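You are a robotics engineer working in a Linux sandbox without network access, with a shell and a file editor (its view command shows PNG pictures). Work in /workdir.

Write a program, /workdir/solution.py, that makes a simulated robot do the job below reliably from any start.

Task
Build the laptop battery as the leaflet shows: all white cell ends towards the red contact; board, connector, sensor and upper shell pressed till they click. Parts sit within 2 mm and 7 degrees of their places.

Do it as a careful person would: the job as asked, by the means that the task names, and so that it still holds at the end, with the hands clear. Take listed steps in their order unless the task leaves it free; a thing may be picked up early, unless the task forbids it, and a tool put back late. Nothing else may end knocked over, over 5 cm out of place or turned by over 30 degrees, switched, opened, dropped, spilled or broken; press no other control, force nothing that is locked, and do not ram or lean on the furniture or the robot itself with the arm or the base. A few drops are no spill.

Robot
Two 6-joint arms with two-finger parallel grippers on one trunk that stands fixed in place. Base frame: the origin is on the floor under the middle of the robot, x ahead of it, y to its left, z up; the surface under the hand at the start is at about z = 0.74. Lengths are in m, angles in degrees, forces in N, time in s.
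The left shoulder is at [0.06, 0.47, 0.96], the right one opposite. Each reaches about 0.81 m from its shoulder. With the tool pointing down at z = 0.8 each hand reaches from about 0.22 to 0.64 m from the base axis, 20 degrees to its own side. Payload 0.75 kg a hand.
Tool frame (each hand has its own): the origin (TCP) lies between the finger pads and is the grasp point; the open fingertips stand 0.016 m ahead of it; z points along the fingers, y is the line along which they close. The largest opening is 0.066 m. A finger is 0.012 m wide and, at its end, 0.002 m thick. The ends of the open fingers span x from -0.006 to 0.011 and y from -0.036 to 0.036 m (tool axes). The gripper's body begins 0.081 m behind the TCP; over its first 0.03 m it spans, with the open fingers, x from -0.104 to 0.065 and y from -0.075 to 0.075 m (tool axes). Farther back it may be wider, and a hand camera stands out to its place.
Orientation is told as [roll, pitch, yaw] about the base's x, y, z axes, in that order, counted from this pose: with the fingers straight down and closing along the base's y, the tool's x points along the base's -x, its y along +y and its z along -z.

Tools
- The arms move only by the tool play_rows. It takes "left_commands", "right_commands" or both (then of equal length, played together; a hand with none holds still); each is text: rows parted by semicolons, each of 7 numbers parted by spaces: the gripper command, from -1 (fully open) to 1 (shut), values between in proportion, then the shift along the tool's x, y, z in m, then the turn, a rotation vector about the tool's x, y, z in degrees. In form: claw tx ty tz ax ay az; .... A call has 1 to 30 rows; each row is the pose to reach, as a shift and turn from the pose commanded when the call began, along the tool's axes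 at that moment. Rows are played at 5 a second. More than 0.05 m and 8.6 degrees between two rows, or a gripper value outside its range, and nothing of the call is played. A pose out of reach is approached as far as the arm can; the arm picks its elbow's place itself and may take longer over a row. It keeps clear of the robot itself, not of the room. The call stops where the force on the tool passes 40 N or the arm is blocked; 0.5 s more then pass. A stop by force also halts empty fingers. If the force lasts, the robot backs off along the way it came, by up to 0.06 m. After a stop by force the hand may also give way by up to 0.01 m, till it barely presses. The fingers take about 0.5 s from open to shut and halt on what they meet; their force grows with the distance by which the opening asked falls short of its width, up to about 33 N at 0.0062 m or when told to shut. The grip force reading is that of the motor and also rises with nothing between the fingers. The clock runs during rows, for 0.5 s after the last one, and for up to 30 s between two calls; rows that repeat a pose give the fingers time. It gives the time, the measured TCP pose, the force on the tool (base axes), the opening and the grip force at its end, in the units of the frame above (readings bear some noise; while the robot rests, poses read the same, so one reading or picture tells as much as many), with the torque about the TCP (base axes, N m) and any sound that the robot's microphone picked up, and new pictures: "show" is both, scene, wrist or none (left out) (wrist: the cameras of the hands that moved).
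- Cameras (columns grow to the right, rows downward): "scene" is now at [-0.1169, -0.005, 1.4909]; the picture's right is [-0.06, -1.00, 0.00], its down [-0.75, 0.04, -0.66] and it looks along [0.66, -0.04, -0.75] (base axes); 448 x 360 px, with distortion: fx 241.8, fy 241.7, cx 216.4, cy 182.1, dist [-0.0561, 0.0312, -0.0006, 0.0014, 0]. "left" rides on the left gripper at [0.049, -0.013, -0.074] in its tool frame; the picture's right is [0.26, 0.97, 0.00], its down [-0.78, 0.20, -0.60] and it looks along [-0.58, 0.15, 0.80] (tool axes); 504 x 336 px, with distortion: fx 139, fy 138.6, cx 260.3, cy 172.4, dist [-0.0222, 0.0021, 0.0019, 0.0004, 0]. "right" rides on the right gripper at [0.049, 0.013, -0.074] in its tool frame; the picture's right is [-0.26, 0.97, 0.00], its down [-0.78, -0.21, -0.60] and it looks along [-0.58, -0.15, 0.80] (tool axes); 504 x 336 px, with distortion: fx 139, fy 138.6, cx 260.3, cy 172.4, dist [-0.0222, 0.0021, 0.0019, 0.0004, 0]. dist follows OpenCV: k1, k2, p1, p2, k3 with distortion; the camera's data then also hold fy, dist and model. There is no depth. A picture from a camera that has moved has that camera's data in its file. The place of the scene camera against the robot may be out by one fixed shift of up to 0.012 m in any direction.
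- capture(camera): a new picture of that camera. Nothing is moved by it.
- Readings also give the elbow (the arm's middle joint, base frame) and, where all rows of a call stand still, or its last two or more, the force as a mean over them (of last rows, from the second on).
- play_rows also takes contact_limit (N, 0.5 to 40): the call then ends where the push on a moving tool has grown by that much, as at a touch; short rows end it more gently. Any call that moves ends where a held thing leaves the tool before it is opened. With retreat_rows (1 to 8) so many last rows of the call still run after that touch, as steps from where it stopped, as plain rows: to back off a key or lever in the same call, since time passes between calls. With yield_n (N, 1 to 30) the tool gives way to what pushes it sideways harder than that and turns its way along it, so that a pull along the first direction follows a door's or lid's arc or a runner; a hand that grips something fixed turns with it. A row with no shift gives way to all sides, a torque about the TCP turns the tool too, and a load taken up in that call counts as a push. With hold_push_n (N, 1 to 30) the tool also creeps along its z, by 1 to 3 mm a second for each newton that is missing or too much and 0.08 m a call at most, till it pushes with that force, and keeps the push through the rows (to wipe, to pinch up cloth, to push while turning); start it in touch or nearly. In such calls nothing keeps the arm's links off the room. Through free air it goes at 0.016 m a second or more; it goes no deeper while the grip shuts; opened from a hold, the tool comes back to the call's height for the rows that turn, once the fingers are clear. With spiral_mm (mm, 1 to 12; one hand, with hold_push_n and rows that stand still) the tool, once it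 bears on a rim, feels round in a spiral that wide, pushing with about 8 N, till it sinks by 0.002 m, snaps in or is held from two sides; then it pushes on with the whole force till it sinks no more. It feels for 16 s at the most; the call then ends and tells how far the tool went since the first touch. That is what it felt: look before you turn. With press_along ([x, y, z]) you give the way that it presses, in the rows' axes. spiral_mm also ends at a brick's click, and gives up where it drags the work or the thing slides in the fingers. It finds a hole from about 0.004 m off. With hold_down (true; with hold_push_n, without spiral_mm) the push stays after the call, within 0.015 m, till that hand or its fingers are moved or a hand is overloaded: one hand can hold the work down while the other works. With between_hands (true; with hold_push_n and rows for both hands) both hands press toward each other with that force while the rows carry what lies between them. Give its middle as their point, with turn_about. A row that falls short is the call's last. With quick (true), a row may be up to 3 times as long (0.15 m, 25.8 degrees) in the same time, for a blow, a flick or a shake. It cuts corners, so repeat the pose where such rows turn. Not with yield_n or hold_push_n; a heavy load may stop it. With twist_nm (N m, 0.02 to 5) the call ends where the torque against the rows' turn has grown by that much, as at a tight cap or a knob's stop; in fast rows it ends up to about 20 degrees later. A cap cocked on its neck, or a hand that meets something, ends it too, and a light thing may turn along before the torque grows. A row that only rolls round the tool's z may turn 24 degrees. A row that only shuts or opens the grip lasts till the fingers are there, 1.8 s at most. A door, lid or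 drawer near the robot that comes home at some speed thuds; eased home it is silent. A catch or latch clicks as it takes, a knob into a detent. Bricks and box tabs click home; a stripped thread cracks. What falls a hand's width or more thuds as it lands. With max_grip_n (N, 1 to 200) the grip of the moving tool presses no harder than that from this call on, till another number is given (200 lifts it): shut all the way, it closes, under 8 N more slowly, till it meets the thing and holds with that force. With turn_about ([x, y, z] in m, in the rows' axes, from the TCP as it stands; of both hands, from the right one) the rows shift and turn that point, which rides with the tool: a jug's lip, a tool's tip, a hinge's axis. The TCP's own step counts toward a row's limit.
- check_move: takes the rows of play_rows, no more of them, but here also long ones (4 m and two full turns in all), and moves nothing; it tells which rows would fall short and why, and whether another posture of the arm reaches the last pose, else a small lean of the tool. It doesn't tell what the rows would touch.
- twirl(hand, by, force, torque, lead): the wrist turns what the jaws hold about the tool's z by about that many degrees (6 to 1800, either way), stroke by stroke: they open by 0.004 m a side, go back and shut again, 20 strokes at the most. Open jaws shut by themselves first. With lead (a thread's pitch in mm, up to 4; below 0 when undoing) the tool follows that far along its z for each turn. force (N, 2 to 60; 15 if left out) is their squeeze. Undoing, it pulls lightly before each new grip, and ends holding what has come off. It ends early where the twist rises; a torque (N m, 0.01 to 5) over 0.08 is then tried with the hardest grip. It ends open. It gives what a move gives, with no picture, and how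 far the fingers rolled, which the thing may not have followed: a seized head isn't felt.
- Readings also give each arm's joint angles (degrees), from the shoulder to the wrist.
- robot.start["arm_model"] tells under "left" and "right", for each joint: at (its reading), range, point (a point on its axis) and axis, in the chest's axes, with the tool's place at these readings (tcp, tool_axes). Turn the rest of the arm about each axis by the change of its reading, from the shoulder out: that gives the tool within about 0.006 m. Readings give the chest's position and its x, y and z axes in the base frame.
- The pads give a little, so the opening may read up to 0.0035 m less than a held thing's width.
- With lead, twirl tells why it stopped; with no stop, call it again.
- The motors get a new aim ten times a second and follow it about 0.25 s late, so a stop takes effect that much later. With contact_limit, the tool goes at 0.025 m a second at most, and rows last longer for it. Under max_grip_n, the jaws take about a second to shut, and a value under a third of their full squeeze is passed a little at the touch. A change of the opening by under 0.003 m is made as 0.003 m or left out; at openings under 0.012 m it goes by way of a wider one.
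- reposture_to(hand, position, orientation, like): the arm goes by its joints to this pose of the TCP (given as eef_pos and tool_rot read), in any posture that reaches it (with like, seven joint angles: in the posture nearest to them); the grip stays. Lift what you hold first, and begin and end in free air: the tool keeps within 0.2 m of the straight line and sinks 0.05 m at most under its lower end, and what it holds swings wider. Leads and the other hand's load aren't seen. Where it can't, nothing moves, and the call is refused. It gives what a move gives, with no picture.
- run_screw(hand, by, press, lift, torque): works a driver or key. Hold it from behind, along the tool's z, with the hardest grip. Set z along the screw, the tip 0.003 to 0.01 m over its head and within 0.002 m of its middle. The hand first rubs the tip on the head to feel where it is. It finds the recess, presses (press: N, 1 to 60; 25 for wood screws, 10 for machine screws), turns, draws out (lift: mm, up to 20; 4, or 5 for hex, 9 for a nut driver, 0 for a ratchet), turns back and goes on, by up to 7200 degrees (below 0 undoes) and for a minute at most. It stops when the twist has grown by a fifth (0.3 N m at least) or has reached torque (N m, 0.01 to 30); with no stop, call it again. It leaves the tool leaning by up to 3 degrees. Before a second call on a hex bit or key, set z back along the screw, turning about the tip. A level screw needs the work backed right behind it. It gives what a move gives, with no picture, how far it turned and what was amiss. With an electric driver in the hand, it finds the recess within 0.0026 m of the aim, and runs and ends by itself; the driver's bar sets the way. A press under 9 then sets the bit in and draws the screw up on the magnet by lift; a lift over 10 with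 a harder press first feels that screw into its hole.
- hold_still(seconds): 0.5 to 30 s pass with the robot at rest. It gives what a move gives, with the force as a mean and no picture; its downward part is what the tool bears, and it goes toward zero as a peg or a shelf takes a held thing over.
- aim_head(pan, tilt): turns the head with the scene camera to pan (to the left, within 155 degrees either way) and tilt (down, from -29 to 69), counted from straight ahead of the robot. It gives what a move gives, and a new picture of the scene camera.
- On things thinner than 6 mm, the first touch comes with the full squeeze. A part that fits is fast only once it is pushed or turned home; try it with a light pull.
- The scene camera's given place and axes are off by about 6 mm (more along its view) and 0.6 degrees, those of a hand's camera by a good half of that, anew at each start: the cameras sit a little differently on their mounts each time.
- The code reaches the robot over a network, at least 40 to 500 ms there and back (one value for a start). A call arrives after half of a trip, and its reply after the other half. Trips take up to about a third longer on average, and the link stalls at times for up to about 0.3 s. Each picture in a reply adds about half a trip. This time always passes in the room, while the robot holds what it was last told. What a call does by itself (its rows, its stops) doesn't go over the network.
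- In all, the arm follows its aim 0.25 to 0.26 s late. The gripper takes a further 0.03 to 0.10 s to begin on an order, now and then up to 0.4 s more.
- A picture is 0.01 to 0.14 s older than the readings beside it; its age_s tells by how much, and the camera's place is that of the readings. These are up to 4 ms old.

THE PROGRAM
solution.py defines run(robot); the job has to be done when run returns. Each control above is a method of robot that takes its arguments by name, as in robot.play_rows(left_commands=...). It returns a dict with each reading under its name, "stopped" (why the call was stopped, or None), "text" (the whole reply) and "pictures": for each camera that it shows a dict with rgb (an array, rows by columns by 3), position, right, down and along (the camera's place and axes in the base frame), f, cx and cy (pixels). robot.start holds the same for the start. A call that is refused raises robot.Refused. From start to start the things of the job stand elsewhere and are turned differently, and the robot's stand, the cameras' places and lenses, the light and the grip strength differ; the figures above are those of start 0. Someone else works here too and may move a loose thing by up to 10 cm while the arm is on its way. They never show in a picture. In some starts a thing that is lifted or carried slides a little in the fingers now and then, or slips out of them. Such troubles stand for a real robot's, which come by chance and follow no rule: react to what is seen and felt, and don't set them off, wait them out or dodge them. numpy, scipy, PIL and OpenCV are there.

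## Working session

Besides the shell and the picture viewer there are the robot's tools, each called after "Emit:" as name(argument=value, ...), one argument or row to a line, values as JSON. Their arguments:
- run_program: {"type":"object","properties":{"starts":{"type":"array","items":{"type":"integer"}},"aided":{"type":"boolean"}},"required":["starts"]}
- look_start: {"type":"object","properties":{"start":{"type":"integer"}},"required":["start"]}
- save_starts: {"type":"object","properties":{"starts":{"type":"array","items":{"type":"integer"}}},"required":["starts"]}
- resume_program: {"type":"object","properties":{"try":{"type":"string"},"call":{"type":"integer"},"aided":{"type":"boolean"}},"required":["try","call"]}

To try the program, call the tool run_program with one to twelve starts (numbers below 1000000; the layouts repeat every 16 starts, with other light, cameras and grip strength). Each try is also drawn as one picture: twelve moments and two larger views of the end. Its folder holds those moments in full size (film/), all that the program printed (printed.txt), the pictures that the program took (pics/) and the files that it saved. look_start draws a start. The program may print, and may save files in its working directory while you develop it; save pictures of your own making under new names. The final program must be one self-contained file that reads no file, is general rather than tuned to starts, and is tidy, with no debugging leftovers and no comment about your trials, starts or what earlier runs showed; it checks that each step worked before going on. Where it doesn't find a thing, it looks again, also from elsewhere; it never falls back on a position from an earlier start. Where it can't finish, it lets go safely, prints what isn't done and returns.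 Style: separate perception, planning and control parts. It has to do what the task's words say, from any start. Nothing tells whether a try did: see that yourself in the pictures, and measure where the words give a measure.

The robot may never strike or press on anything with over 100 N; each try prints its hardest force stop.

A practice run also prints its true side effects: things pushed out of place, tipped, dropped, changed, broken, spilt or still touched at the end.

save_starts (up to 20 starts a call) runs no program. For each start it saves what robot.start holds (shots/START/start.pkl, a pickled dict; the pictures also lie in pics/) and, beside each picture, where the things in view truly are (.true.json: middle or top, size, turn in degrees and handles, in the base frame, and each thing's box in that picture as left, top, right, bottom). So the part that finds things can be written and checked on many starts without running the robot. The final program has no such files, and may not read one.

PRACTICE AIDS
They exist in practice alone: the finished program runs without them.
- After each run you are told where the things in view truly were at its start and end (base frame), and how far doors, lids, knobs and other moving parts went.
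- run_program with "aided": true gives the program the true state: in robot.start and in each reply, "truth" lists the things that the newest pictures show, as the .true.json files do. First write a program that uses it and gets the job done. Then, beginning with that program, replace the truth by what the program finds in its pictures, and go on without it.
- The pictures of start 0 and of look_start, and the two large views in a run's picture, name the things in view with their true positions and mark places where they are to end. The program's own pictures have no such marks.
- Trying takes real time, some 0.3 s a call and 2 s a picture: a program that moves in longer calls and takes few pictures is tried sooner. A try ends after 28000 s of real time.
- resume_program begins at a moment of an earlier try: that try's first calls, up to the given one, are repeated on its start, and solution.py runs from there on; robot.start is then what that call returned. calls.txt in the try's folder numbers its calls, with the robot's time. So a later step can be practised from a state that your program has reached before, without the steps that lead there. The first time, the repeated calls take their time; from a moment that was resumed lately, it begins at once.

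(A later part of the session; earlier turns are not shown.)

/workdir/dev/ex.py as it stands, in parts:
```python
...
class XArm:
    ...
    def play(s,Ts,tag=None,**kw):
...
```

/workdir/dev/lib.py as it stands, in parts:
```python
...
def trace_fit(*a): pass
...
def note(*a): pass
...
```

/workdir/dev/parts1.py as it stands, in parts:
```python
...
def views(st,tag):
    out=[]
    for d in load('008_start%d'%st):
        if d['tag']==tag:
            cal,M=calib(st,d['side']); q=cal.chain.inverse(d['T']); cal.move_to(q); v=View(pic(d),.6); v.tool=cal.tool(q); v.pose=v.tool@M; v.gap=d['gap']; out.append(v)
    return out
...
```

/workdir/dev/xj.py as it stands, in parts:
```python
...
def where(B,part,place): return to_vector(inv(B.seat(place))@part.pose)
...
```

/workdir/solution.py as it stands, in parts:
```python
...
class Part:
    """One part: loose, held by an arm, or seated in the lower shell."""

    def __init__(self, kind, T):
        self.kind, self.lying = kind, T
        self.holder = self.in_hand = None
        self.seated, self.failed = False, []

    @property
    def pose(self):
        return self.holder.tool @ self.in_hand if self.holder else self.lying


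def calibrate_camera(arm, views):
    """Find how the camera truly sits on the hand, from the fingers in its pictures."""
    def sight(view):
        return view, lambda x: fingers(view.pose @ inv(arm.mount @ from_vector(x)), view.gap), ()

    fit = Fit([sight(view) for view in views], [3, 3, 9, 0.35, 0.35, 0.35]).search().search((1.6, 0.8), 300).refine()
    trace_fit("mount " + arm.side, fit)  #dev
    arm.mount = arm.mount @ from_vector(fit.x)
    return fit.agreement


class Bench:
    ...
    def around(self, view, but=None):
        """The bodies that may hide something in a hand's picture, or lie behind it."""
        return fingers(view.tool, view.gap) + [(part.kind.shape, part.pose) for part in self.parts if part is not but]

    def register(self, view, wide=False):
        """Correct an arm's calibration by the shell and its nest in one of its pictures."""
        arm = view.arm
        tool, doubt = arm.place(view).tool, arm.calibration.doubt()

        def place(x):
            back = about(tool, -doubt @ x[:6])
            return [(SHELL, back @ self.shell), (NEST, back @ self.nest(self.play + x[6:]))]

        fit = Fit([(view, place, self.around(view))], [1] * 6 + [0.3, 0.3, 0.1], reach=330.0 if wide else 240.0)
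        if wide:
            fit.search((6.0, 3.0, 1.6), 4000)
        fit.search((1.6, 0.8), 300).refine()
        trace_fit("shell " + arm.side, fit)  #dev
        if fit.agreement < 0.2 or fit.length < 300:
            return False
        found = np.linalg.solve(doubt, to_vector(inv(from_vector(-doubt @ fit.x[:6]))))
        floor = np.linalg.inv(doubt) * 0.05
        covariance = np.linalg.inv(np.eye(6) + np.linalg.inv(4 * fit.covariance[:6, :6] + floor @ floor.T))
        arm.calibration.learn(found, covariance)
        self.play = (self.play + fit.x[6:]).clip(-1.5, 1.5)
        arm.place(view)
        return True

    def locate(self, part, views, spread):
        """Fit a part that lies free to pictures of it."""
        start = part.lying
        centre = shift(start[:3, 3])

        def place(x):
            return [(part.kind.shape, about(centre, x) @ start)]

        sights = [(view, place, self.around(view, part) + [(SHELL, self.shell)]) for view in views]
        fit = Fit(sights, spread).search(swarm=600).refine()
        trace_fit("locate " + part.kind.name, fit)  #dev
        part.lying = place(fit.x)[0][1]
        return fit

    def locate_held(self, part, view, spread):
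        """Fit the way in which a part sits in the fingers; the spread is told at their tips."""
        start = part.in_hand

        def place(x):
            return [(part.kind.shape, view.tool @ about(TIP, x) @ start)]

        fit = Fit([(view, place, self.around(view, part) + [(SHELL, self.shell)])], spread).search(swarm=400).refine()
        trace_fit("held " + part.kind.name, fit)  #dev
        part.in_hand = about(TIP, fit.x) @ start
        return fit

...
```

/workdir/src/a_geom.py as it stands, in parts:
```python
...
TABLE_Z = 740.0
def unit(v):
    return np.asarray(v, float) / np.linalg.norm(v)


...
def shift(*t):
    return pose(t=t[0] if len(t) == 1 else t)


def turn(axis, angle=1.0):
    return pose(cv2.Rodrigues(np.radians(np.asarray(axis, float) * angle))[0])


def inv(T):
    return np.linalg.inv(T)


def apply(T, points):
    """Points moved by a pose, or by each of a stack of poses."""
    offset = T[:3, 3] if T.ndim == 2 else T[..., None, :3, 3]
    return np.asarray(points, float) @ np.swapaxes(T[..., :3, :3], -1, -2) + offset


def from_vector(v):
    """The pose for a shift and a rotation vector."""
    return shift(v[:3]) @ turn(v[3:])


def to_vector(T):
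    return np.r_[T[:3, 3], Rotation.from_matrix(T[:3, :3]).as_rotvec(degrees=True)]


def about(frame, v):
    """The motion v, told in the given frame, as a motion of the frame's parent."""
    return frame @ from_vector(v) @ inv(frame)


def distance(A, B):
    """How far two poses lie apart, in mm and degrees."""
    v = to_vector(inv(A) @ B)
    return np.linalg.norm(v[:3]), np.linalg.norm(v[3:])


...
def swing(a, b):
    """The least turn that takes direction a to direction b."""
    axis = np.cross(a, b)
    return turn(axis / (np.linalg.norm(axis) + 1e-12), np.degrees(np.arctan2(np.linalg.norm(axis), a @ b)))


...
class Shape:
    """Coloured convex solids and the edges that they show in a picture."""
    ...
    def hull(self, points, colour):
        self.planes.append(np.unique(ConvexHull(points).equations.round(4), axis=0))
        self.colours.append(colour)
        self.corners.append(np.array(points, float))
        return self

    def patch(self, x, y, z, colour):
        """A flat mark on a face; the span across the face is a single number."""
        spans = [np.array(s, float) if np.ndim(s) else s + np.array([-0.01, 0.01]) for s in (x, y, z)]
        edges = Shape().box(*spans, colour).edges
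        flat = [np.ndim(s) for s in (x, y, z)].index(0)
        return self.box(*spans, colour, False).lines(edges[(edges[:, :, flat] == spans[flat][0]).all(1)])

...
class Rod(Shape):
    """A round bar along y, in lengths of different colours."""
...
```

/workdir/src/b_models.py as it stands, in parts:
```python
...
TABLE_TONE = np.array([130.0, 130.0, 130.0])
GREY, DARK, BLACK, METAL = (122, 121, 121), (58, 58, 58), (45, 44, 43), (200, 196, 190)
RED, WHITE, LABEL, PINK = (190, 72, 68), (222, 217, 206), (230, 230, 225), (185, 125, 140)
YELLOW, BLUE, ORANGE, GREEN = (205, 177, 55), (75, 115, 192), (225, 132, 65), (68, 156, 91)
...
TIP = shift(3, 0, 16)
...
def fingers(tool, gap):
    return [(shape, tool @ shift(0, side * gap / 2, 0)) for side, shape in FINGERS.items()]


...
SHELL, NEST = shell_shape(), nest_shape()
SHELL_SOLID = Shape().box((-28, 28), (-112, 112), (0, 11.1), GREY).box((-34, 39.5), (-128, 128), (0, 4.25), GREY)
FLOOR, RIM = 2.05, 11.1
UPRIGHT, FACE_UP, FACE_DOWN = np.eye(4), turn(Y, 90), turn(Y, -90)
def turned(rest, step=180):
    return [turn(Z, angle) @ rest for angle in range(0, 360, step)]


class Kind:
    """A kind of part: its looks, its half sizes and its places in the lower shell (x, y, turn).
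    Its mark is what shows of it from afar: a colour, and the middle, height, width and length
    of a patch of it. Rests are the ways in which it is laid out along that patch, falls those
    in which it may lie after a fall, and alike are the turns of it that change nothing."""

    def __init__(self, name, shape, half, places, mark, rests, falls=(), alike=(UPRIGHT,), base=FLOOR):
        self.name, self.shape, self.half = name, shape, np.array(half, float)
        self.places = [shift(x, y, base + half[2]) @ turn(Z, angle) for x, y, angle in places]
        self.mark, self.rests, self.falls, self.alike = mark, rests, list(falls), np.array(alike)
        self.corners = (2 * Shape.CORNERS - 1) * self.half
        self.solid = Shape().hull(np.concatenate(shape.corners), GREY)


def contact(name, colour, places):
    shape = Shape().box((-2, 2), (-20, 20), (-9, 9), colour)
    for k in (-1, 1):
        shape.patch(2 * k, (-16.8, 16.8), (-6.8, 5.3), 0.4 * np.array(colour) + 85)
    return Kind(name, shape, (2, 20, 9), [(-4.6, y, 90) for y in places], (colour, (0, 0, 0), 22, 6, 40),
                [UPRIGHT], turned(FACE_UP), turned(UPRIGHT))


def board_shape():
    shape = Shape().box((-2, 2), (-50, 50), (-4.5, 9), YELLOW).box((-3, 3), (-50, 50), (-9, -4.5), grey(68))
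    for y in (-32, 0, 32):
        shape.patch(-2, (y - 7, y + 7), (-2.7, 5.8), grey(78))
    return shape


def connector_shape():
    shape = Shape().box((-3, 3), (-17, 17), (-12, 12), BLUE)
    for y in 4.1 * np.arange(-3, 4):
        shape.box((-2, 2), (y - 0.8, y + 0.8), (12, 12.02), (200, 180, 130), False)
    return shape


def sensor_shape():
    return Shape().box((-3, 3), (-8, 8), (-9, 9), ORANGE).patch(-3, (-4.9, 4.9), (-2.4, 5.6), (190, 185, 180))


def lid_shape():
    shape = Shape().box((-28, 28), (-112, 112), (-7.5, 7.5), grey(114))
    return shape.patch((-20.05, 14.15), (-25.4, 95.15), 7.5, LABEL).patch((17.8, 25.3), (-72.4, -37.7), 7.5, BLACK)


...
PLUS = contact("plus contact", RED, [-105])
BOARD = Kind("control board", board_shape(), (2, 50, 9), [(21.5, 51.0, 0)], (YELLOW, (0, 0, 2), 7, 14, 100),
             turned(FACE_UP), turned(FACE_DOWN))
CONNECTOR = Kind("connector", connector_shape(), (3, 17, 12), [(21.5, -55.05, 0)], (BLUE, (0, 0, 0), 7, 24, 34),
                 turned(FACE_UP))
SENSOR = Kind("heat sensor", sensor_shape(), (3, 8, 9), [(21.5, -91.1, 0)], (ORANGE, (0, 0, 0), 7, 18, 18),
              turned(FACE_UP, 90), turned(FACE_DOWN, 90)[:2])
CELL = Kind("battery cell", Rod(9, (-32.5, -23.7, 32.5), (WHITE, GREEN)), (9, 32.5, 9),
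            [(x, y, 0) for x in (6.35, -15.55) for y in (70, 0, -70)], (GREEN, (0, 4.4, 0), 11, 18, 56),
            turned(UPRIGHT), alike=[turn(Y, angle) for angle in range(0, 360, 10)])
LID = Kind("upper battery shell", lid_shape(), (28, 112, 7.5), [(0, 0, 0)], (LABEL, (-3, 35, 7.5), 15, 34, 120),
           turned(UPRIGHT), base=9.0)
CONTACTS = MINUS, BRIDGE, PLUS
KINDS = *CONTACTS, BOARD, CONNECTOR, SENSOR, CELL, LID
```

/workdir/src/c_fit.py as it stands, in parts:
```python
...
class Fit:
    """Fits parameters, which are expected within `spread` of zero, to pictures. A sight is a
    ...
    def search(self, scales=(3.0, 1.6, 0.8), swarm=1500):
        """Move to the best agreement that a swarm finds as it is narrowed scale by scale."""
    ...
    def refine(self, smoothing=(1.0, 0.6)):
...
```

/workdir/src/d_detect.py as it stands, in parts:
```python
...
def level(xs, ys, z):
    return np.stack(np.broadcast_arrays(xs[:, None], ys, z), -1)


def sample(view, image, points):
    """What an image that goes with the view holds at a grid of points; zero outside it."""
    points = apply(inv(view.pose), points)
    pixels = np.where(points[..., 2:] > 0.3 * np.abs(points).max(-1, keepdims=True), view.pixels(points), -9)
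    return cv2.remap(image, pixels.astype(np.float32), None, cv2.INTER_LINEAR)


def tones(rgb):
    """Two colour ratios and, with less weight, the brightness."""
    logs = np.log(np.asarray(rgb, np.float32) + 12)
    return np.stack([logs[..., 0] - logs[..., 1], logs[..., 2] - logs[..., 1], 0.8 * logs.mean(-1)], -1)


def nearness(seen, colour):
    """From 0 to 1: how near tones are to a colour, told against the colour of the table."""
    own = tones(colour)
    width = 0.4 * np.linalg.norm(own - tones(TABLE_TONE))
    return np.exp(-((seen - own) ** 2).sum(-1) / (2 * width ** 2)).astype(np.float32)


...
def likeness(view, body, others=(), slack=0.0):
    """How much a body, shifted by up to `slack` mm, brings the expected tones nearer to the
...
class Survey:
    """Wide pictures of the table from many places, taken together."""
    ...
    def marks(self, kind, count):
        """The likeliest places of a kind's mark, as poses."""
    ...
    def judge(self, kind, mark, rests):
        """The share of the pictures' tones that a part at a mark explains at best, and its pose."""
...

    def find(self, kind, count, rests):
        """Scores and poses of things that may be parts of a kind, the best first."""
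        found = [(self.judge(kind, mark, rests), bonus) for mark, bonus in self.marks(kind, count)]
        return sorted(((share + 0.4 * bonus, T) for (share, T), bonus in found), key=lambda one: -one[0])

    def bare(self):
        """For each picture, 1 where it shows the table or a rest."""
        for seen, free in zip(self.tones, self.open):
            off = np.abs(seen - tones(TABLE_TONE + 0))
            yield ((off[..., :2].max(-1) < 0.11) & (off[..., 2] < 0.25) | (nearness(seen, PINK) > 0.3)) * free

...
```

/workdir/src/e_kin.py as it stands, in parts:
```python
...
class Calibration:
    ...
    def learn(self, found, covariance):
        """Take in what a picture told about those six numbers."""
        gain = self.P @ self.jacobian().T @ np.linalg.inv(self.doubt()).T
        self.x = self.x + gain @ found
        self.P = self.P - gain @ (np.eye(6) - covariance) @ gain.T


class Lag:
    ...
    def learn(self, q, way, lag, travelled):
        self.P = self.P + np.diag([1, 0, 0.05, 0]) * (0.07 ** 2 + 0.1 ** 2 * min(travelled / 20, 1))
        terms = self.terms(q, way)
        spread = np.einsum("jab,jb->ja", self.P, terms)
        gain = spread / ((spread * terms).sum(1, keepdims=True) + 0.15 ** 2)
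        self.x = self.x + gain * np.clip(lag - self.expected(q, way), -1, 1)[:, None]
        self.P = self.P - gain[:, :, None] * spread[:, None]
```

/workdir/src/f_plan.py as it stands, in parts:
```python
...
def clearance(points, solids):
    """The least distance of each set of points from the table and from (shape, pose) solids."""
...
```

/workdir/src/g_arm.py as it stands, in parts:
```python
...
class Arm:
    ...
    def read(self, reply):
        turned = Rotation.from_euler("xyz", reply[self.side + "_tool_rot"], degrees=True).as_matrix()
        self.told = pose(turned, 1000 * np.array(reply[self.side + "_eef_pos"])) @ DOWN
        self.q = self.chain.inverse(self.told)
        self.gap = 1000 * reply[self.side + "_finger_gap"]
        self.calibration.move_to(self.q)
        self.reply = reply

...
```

View /workdir/v/a.png

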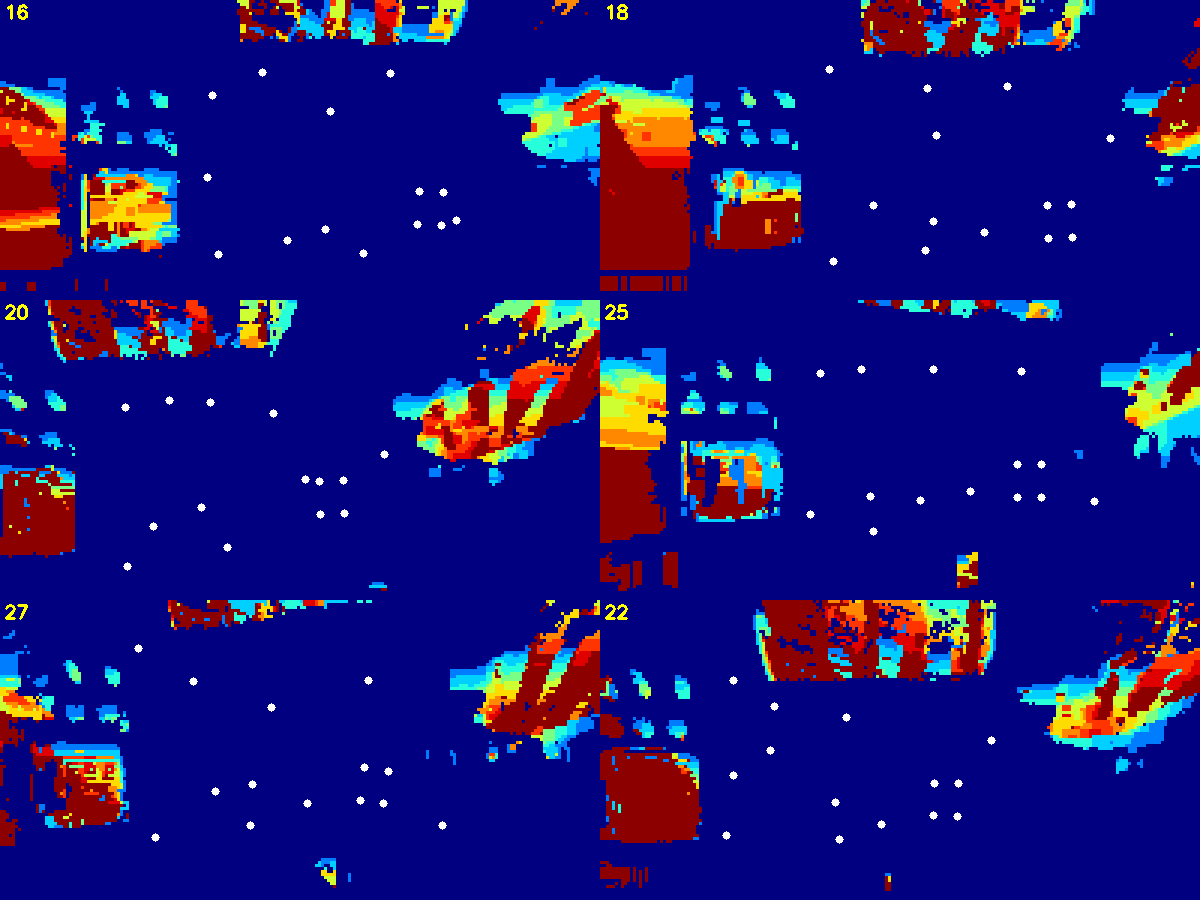

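```bash
cd /workdir && for r in 010_start8 011_start1 011_start6; do echo == $r; grep -v " fit " runs/$r/printed.txt | grep -E "hover|down|sweep|slide|level|seen|SOUND|before|after|STOP|Trouble" | cut -c1-110 | head -26; done; grep -h "heard" runs/011*/printed.txt | head -3
```

```text
== 010_start8
[38]    seen [ 1.37  1.91 10.22 -0.2  -0.53 -0.12]
[52]    seen [ 1.89  2.41 10.23 -0.05 -0.65 -0.12]
[59]    seen [ 0.61 -0.29  2.98  0.08  0.06  0.1 ]
[73]    seen [ 1.95  1.63 10.22 -0.43 -0.85 -0.24]
[85]    seen [ 0.51 -0.5   3.66  0.02  0.18  0.07]
[94]    seen [ 1.92  3.69 10.22 -0.09 -0.43 -0.16]
[108]    seen [ 2.88  0.73 10.1  -0.2  -0.46  0.02]
[121]    seen [ 0.85 -0.26  3.24  0.13 -0.02 -0.12]
== 011_start1
[59]    hover    [ 15.92  26.45 -22.51  -6.85   3.7    0.36] [1.5, 2.8, 0.1] gap 5.3
[60]    down     [ 15.51  24.49 -20.81  -6.8    3.32   0.27] [-2.9, -2.9, 1.7] gap 5.3
[61]    sweep    [ 15.97  32.86 -15.58  -4.59   3.78   0.36] [-1.0, -0.4, -0.1] gap 5.3
[62]    sweep    [ 15.61  36.74 -10.03  -3.16   3.54   0.57] [3.4, 3.3, -0.5] gap 5.3
[63]    sweep    [15.74 41.01 -6.48 -2.26  3.62  0.57] [3.5, 4.7, 0.3] gap 5.3
[64]    slide    [ 15.91  22.48 -26.64  -2.62   3.56   0.75] [-6.9, -6.8, 1.0] gap 5.3
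[65]    level    [ 0.5  -7.08 -8.28  6.1   0.62  0.56] [16.2, 17.9, -0.4] gap 5.3
[66]    seen     [ 0.14 -6.41 -8.35  6.05 -0.24  0.7 ] [15.7, 17.7, 0.4] gap 5.3
[71]    hover    [ 16.18  29.67 -25.04  -6.82   4.35   0.34] [-8.7, -8.7, 1.8] gap 5.3
[72]    down     [ 15.57  26.61 -20.56  -6.74   3.26   0.34] [-3.2, -3.5, 1.2] gap 5.3
[73]    sweep    [ 16.11  34.65 -17.43  -3.8    3.84   0.34] [5.9, 6.5, 0.4] gap 5.3
[74]    sweep    [ 15.94  39.7  -11.15  -3.53   3.73   0.34] [0.0, 0.0, -0.1] gap 5.3
[75]    sweep    [15.86 42.6  -6.98 -4.86  3.72  0.35] [4.2, 4.6, 0.6] gap 5.3
[76]    slide    [ 16.1   24.81 -27.13  -5.57   3.8    0.33] [-6.8, -8.3, 0.8] gap 5.3
[77]    level    [ 0.36 -1.72  0.91  1.93  0.09  0.14] [17.2, 16.4, -0.2] gap 5.3
[78]    seen     [ 0.05 -1.42  0.55  1.86  0.66  0.24] [15.6, 14.7, 0.6] gap 5.3
[83]    hover    [ 15.84  25.53 -21.44  -1.95   3.54   0.25] [-2.7, -2.3, -0.5] gap 5.3
[84]    down     [ 15.44  24.73 -20.08  -2.39   3.45   0.26] [5.3, 4.8, 0.1] gap 5.3
[85]    sweep    [ 15.99  32.1  -14.51  -2.65   3.7    0.35] [-6.8, -7.1, 0.6] gap 5.3
[86]    sweep    [15.71 35.9  -8.87 -3.99  3.6   0.26] [-3.0, -3.7, -0.4] gap 5.3
[87]    sweep    [15.73 38.44 -6.32 -3.4   3.59  0.26] [-0.1, 0.5, -0.8] gap 5.3
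[88]    slide    [ 15.91  22.94 -23.94  -5.49   3.78   0.65] [-11.0, -12.7, 0.6] gap 5.3
[89]    level    [ 0.72 -4.14 -8.66  8.78  0.86  0.66] [11.7, 14.5, -0.3] gap 5.3
[90]    seen     [ 0.29 -3.92 -8.56  8.57  0.32  0.78] [11.9, 13.4, 0.3] gap 5.3
[94] before press [-9.93  5.55  1.05 -0.04  0.06  0.73]
[111] after press [ 0.04 -0.4  -0.88  0.02 -0.04 -0.19]
== 011_start6
[57]    hover    [ 4.21  2.1   0.6  -2.45 -3.41 -0.23] [12.0, -8.5, -4.2] gap 4.0
[58]    down     [ 2.13  1.51 -0.41  4.71 -0.05 -0.39] [-4.1, 1.8, 4.7] gap 4.0
[59]    slide    [ 2.32 -0.6  -0.95  8.86  0.27 -0.29] [-9.1, 7.0, 3.1] gap 4.0
[60]    level    [-0.24 -0.58 -0.12  6.57  0.15 -0.29] [13.3, -9.5, -5.5] gap 4.0
[61]    seen     [ 2.25  0.12  0.48  9.56  0.54 -0.52] [12.5, -8.9, -5.3] gap 4.0
[64]    hover    [ 2.16  2.47 -0.04 -2.41  0.19 -0.15] [-10.6, 6.5, 3.1] gap 4.0
[65]    down     [2.25 3.43 0.21 4.91 0.11 0.16] [0.0, -0.9, 6.0] gap 4.0
[66]    slide    [ 2.44  2.03  2.27  6.65 -0.06  0.37] [-10.9, 8.1, 5.5] gap 4.0
[67]    level    [-0.3  -0.67  0.45  5.04 -0.13 -0.23] [13.2, -7.9, -5.3] gap 4.0
[68]    seen     [-0.58 -0.69 -0.43  4.3  -1.05 -1.47] [13.1, -7.5, -5.4] gap 4.0
[73]    hover    [ 2.14  2.56 -0.63 -2.39  0.02 -0.2 ] [-6.7, 3.9, 3.2] gap 4.0
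[74]    down     [2.31 2.66 0.01 5.25 0.35 0.26] [-10.2, 6.6, 3.2] gap 4.0
[75]    slide    [2.41 0.72 2.73 6.67 0.07 0.09] [-12.0, 9.0, 6.3] gap 4.0
[76]    level    [ 0.06 -1.19  1.35  5.2  -0.05 -0.31] [14.7, -8.4, -5.7] gap 4.0
[77]    seen     [ 1.14 -0.92  0.47  6.42  0.36 -0.96] [13.5, -7.5, -5.8] gap 4.0
[81] before press [ 0.31  0.2   0.27  0.13 -1.79  0.42]
[90] SOUND ['heard: snap']
[95] after press [-1.96  0.14  1.43 -0.69 -0.19 -3.2 ]
[130]    hover    [ 16.37  33.13 -28.41  -7.28   4.16  -0.41] [-9.3, 9.8, 1.9] gap 5.2
[132]    down     [ 15.47  29.42 -24.78  -6.85   3.28  -0.32] [-3.0, 3.1, 1.8] gap 5.2
[133]    sweep    [ 16.39  40.63 -21.12  -4.68   4.22  -0.51] [-9.8, 10.1, 0.3] gap 5.2
[134]    sweep    [ 15.49  43.91 -11.09  -5.74   3.44  -0.32] [2.7, -3.2, 0.4] gap 5.2
[135]    sweep    [16.11 49.94 -9.91 -4.32  4.09 -0.52] [-7.7, 6.9, 1.0] gap 5.2
[136]    slide    [ 15.77  26.81 -30.13  -6.29   3.45  -0.62] [-10.8, 11.4, 0.8] gap 5.2
[137]    level    [-0.41 -2.89  2.23 -2.76 -0.48  0.04] [16.6, -17.4, -0.2] gap 5.2
[138]    seen     [-0.57 -3.12  2.23 -2.93 -0.81  0.12] [16.7, -16.8, 0.8] gap 5.2
[90] SOUND ['heard: snap']
[168] SOUND ['heard: snap']
[90] SOUND ['heard: snap']
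```

```bash
cd /workdir && dev/save prejob && python3 - <<'EOF'
p='src/d_detect.py'; s=open(p).read()
i=s.index('    def bare(self):')
s=s[:i]+'''    def clutter(self, parts):
        """What else is on the table. Space is free over bare table and where pictures look
        through it at bare table; thin things come out too low that way, so heights are doubled."""
        plain = [(np.abs(seen - tones(TABLE_TONE)) < (0.11, 0.11, 0.25)).all(-1) * free
                 for seen, free in zip(self.tones, self.open)]
        bare = [np.maximum(image, (nearness(seen, PINK) > 0.3) * free)
                for image, seen, free in zip(plain, self.tones, self.open)]

        def count(images, height):
            points = level(Clutter.XS, Clutter.YS, TABLE_Z + height)
            return sum(sample(view, image, points) for view, image in zip(self.views, images))

        known = np.any([shape.clearance(apply(inv(T), level(Clutter.XS, Clutter.YS, T[2, 3]))) < 18
                        for shape, T in parts], 0)
        seen = count(self.open, 3)
        low = count(bare, 3) > 0.3 * seen
        standing, heights = ~low & ~known & (np.cumsum(low, 0) > 2), np.zeros(low.shape, np.float32)
        for height in (30, 45, 60):
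            standing &= cv2.erode(count(bare, height), np.ones((3, 3))) < 1.2
            heights[standing] = 2 * height + 30
        return Clutter(heights, known | (count(plain, 3) > 0.5 * seen))


class Clutter:
    """Maps of how high other things may stand on the table, and of how much of it is bare."""

    STEP = 6.0
    XS, YS = np.arange(200, 800, STEP), np.arange(-600, 600, STEP)

    def __init__(self, heights, bare):
        self.heights = cv2.dilate(heights, np.ones((5, 5)))
        for _ in range(8):
            self.heights = np.maximum(self.heights, cv2.dilate(self.heights, np.ones((3, 3))) - 3 * self.STEP)
        self.room = cv2.distanceTransform(np.uint8(bare), cv2.DIST_L2, 3) * self.STEP

    def at(self, image, points):
        cells = np.rint((points[..., :2] - (self.XS[0], self.YS[0])) / self.STEP).astype(int)
        return image[cells[..., 0].clip(0, len(self.XS) - 1), cells[..., 1].clip(0, len(self.YS) - 1)]

    def depth(self, points):
        """How deep each set of points reaches into what may stand there."""
        heights = self.at(self.heights, points)
        return np.where(heights > 0, TABLE_Z + heights - points[..., 2], 0).max(-1).clip(0)
'''
s=s.replace('''    def find(self, kind, count, rests):
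        """Scores and poses of things that may be parts of a kind, the best first."""
        found = [(self.judge(kind, mark, rests), bonus) for mark, bonus in self.marks(kind, count)]
        return sorted(((share + 0.4 * bonus, T) for (share, T), bonus in found), key=lambda one: -one[0])
''','''    def find(self, kind, count, rests):
        """Scores and poses of things that may be parts of a kind."""
        found = [(self.judge(kind, mark, rests), bonus) for mark, bonus in self.marks(kind, count)]
        return [(share + 0.4 * bonus, T) for (share, T), bonus in found]
''')
open(p,'w').write(s)

p='src/b_models.py'; s=open(p).read()
i=s.index('class Kind:'); j=s.index('def contact(')
s=s[:i]+'''class Kind:
    """A kind of part.
    places: where it goes in the lower shell (x, y, turn).
    mark: what shows of it from afar: a colour, and the middle, height, width and length of a patch.
    rests, falls: how it lies along that patch when laid out, and how else after a fall.
    alike: turns that change nothing. twins: turns that change only its looks.
    mouth, tilt: how high over its seat it meets its neighbours, and how steeply it is led in."""

    def __init__(self, name, shape, half, places, mark, rests, falls=(), alike=(UPRIGHT,), twins=(),
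                 mouth=7.65, tilt=10.0, clicks=True, base=FLOOR):
        self.name, self.shape, self.half = name, shape, np.array(half, float)
        self.places = [shift(x, y, base + half[2]) @ turn(Z, angle) for x, y, angle in places]
        self.mark, self.rests, self.falls = mark, rests, list(falls)
        self.alike, self.twins = np.array(alike), np.array([UPRIGHT, *twins])
        self.mouth, self.tilt, self.clicks = mouth, tilt, clicks
        self.corners = (2 * Shape.CORNERS - 1) * self.half
        self.solid = Shape().hull(np.concatenate(shape.corners), GREY)


'''+s[j:]
s=s.replace("[UPRIGHT], turned(FACE_UP), turned(UPRIGHT))","[UPRIGHT], turned(FACE_UP), turned(UPRIGHT), mouth=RIM - FLOOR, clicks=False)")
i=s.index('BOARD = Kind('); j=s.index('CONTACTS = ')
s=s[:i]+'''BOARD = Kind("control board", board_shape(), (2, 50, 9), [(21.5, 51.0, 0)], (YELLOW, (0, 0, 2), 7, 14, 100),
             turned(FACE_UP), turned(FACE_DOWN), twins=[turn(X, 180)], tilt=3.5)
CONNECTOR = Kind("connector", connector_shape(), (3, 17, 12), [(21.5, -55.05, 0)], (BLUE, (0, 0, 0), 7, 24, 34),
                 turned(FACE_UP), twins=[turn(X, 180)])
SENSOR = Kind("heat sensor", sensor_shape(), (3, 8, 9), [(21.5, -91.1, 0)], (ORANGE, (0, 0, 0), 7, 18, 18),
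              turned(FACE_UP, 90), turned(FACE_DOWN, 90)[:2], twins=[turn(X, a) for a in (90, 180, 270)], tilt=12.0)
CELL = Kind("battery cell", Rod(9, (-32.5, -23.7, 32.5), (WHITE, GREEN)), (9, 32.5, 9),
            [(x, y, 0) for x in (6.35, -15.55) for y in (70, 0, -70)], (GREEN, (0, 4.4, 0), 11, 18, 56),
            turned(UPRIGHT), alike=[turn(Y, angle) for angle in range(0, 360, 10)], twins=[turn(Z, 180)],
            mouth=18.0, tilt=8.0, clicks=False)
LID = Kind("upper battery shell", lid_shape(), (28, 112, 7.5), [(0, 0, 0)], (LABEL, (-3, 35, 7.5), 15, 34, 120),
           turned(UPRIGHT), twins=[turn(Z, 180)], mouth=17.0, tilt=0.7, base=9.0)
'''+s[j:]
open(p,'w').write(s)
EOF
cat > src/d_find.py <<'EOF'
# ======================================================================================
# Perception: what is known of the things on the table
# ======================================================================================

class Part:
    """One part: loose, held by an arm, or seated in the lower shell."""

    def __init__(self, kind, T):
        self.kind, self.lying = kind, T
        self.holder = self.in_hand = self.width = None
        self.place, self.clicked, self.failed = None, False, []
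        self.twins, self.evidence = kind.twins, np.zeros(len(kind.twins))

    @property
    def pose(self):
        return self.holder.tool @ self.in_hand if self.holder else self.lying

    def reframe(self, spin):
        """Give the part other axes, as one of its symmetries allows."""
        self.lying, self.twins = self.lying @ spin, inv(spin) @ self.twins @ spin
        if self.holder:
            self.in_hand = self.in_hand @ spin

    def grasped(self, arm, width):
        """The shutting fingers bring the part in line with themselves."""
        T = inv(arm.tool) @ self.lying
        axes = T[:3, :3]
        if self.kind is CELL:
            across = unit(Y - axes[:, 1] * axes[1, 1])
        else:
            across = axes[:, np.abs(axes[1]).argmax()]
        T = about(shift(T[:3, 3]), to_vector(swing(across * np.sign(across[1]), Y))) @ T
        T[1, 3] = 0
        self.holder, self.in_hand, self.width = arm, T, width

    def released(self):
        self.lying, self.holder = self.pose, None


def calibrate_camera(arm, views):
    """Find how the camera truly sits on the hand, from the fingers in its pictures."""
    def sight(view):
        return view, lambda x: fingers(view.pose @ inv(arm.mount @ from_vector(x)), view.gap), ()

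    fit = Fit([sight(view) for view in views], [3, 3, 9, 0.35, 0.35, 0.35]).search().search((1.6, 0.8), 300).refine()
    trace_fit("mount " + arm.side, fit)  #dev
    arm.mount = arm.mount @ from_vector(fit.x)


class Bench:
    """The lower shell in its nest, which all positions are told against, the parts and the rest."""

    def __init__(self):
        self.shell, self.play, self.clutter = None, np.zeros(3), None
        self.parts, self.decoys = [], []

    def seat(self, place):
        return self.shell @ place

    def nest(self, play):
        return self.shell @ from_vector([play[0], play[1], 0, 0, 0, play[2]])

    def solids(self, but=None):
        return [(SHELL_SOLID, self.shell)] + [(part.kind.solid, part.lying) for part in self.parts
                                              if part is not but and not part.holder]

    def around(self, view, but=None):
        """The bodies that may hide something in a hand's picture, or lie behind it."""
        return view.hand + [(part.kind.shape, part.pose) for part in self.parts if part is not but]

    def take_stock(self, views, fallen):
        """Find the parts that are missing in the list; things that were mistaken for one count less."""
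        survey = Survey(views, [(SHELL_SOLID, self.shell)] + [(part.kind.shape, part.pose) for part in self.parts])
        for kind in KINDS:
            known = [part.pose for part in self.parts if part.kind is kind]
            missing = len(kind.places) - len(known)
            if missing:
                found = [(score - 0.25 * sum(k is kind and distance(T, D)[0] < 15 for k, D in self.decoys), T)
                         for score, T in survey.find(kind, missing + 5, kind.rests + kind.falls * fallen)
                         if all(distance(T, K)[0] > 12 for K in known)]
                found.sort(key=lambda one: -one[0])
                note("found", kind.name, [(round(s, 2), *T[:2, 3].round()) for s, T in found])  #dev
                self.parts += [Part(kind, T) for score, T in found[:missing] if score > 0.1]
        self.clutter = self.clutter or survey.clutter(self.solids())

    def register(self, view, wide=False):
        """Correct an arm's calibration by the shell and its nest in one of its pictures."""
        arm = view.arm
        tool, doubt = arm.place(view).tool, arm.calibration.doubt()

        def place(x):
            back = about(tool, -doubt @ x[:6])
            return [(SHELL, back @ self.shell), (NEST, back @ self.nest(self.play + x[6:]))]

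        fit = Fit([(view, place, self.around(view))], [1] * 6 + [0.3, 0.3, 0.1], reach=330.0 if wide else 240.0)
        if wide:
            fit.search((6.0, 3.0, 1.6), 4000)
        fit.search((1.6, 0.8), 300).refine()
        trace_fit("shell " + arm.side, fit)  #dev
        if fit.agreement < 0.2 or fit.length < 300:
            return False
        found = np.linalg.solve(doubt, to_vector(inv(from_vector(-doubt @ fit.x[:6]))))
        floor = np.linalg.inv(doubt) * 0.05
        covariance = np.linalg.inv(np.eye(6) + np.linalg.inv(4 * fit.covariance[:6, :6] + floor @ floor.T))
        arm.calibration.learn(found, covariance)
        self.play = (self.play + fit.x[6:]).clip(-1.5, 1.5)
        arm.place(view)
        return True

    def follow(self, part, views, spread, bodies, tag):
        """Fit bodies(x, twin), of which the first is the part, and weigh which way round it is.
        Gives the part's pose and the share of its tones that the last picture bears out."""
        def fitted(twin, x=None):
            sights = [(view, lambda x: bodies(x, twin), self.around(view, part) + [(SHELL, self.shell)])
                      for view in views]
            fit = Fit(sights, spread, x)
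            (fit.search(swarm=600) if x is None else fit).refine()
            body, *beside = bodies(fit.x, twin)
            return fit, body[1], likeness(views[-1], body, beside + sights[-1][2], 0.7) or (0.0, 0.0)

        fits = [fitted(UPRIGHT)]
        fits += [fitted(twin, fits[0][0].x) for twin in part.twins[1:]]
        part.evidence = part.evidence + [evidence for _, _, (evidence, _) in fits]
        order = np.argsort(-part.evidence, kind="stable")
        fit, T, (_, share) = fits[order[0]]
        trace_fit("%s %s" % (tag, part.kind.name), fit, "share %.2f" % share, part.evidence)  #dev
        order = order[part.evidence[order] > part.evidence[order[0]] - 12]
        part.twins, part.evidence = inv(part.twins[order[0]]) @ part.twins[order], part.evidence[order]
        return T, share

    def locate(self, part, views, spread):
        """Fit a part that lies free to pictures of it."""
        start = part.lying

        def bodies(x, twin):
            return [(part.kind.shape, about(shift(start[:3, 3]), x) @ start @ twin)]

        part.lying, share = self.follow(part, views, spread, bodies, "lying")
        return share

    def locate_held(self, part, view, spread):
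        """Fit the way in which a part sits in the fingers; the spread is told at their tips."""
        start = part.in_hand

        def bodies(x, twin):
            return [(part.kind.shape, view.tool @ about(TIP, x) @ start @ twin)]

        T, share = self.follow(part, [view], spread, bodies, "held")
        part.in_hand = inv(view.tool) @ T
        return share

    def locate_offered(self, part, views, spread):
        """Where the taking arm, by its own calibration, sees a part that the other hand holds."""
        start = part.lying

        def bodies(x, twin):
            T = about(shift(start[:3, 3]), x[:6]) @ start
            return [(part.kind.shape, T @ twin)] + fingers(T @ inv(about(TIP, x[6:]) @ part.in_hand), part.holder.gap + 1)

        part.lying, share = self.follow(part, views, np.r_[spread, 0.7, 0.3, 0.7, 2, 2, 1], bodies, "offered")
        spin = inv(start) @ part.lying
        part.in_hand = part.in_hand @ min(part.kind.twins, key=lambda twin: distance(twin, spin)[1])
        return share
EOF
```

```text
(no output)
```

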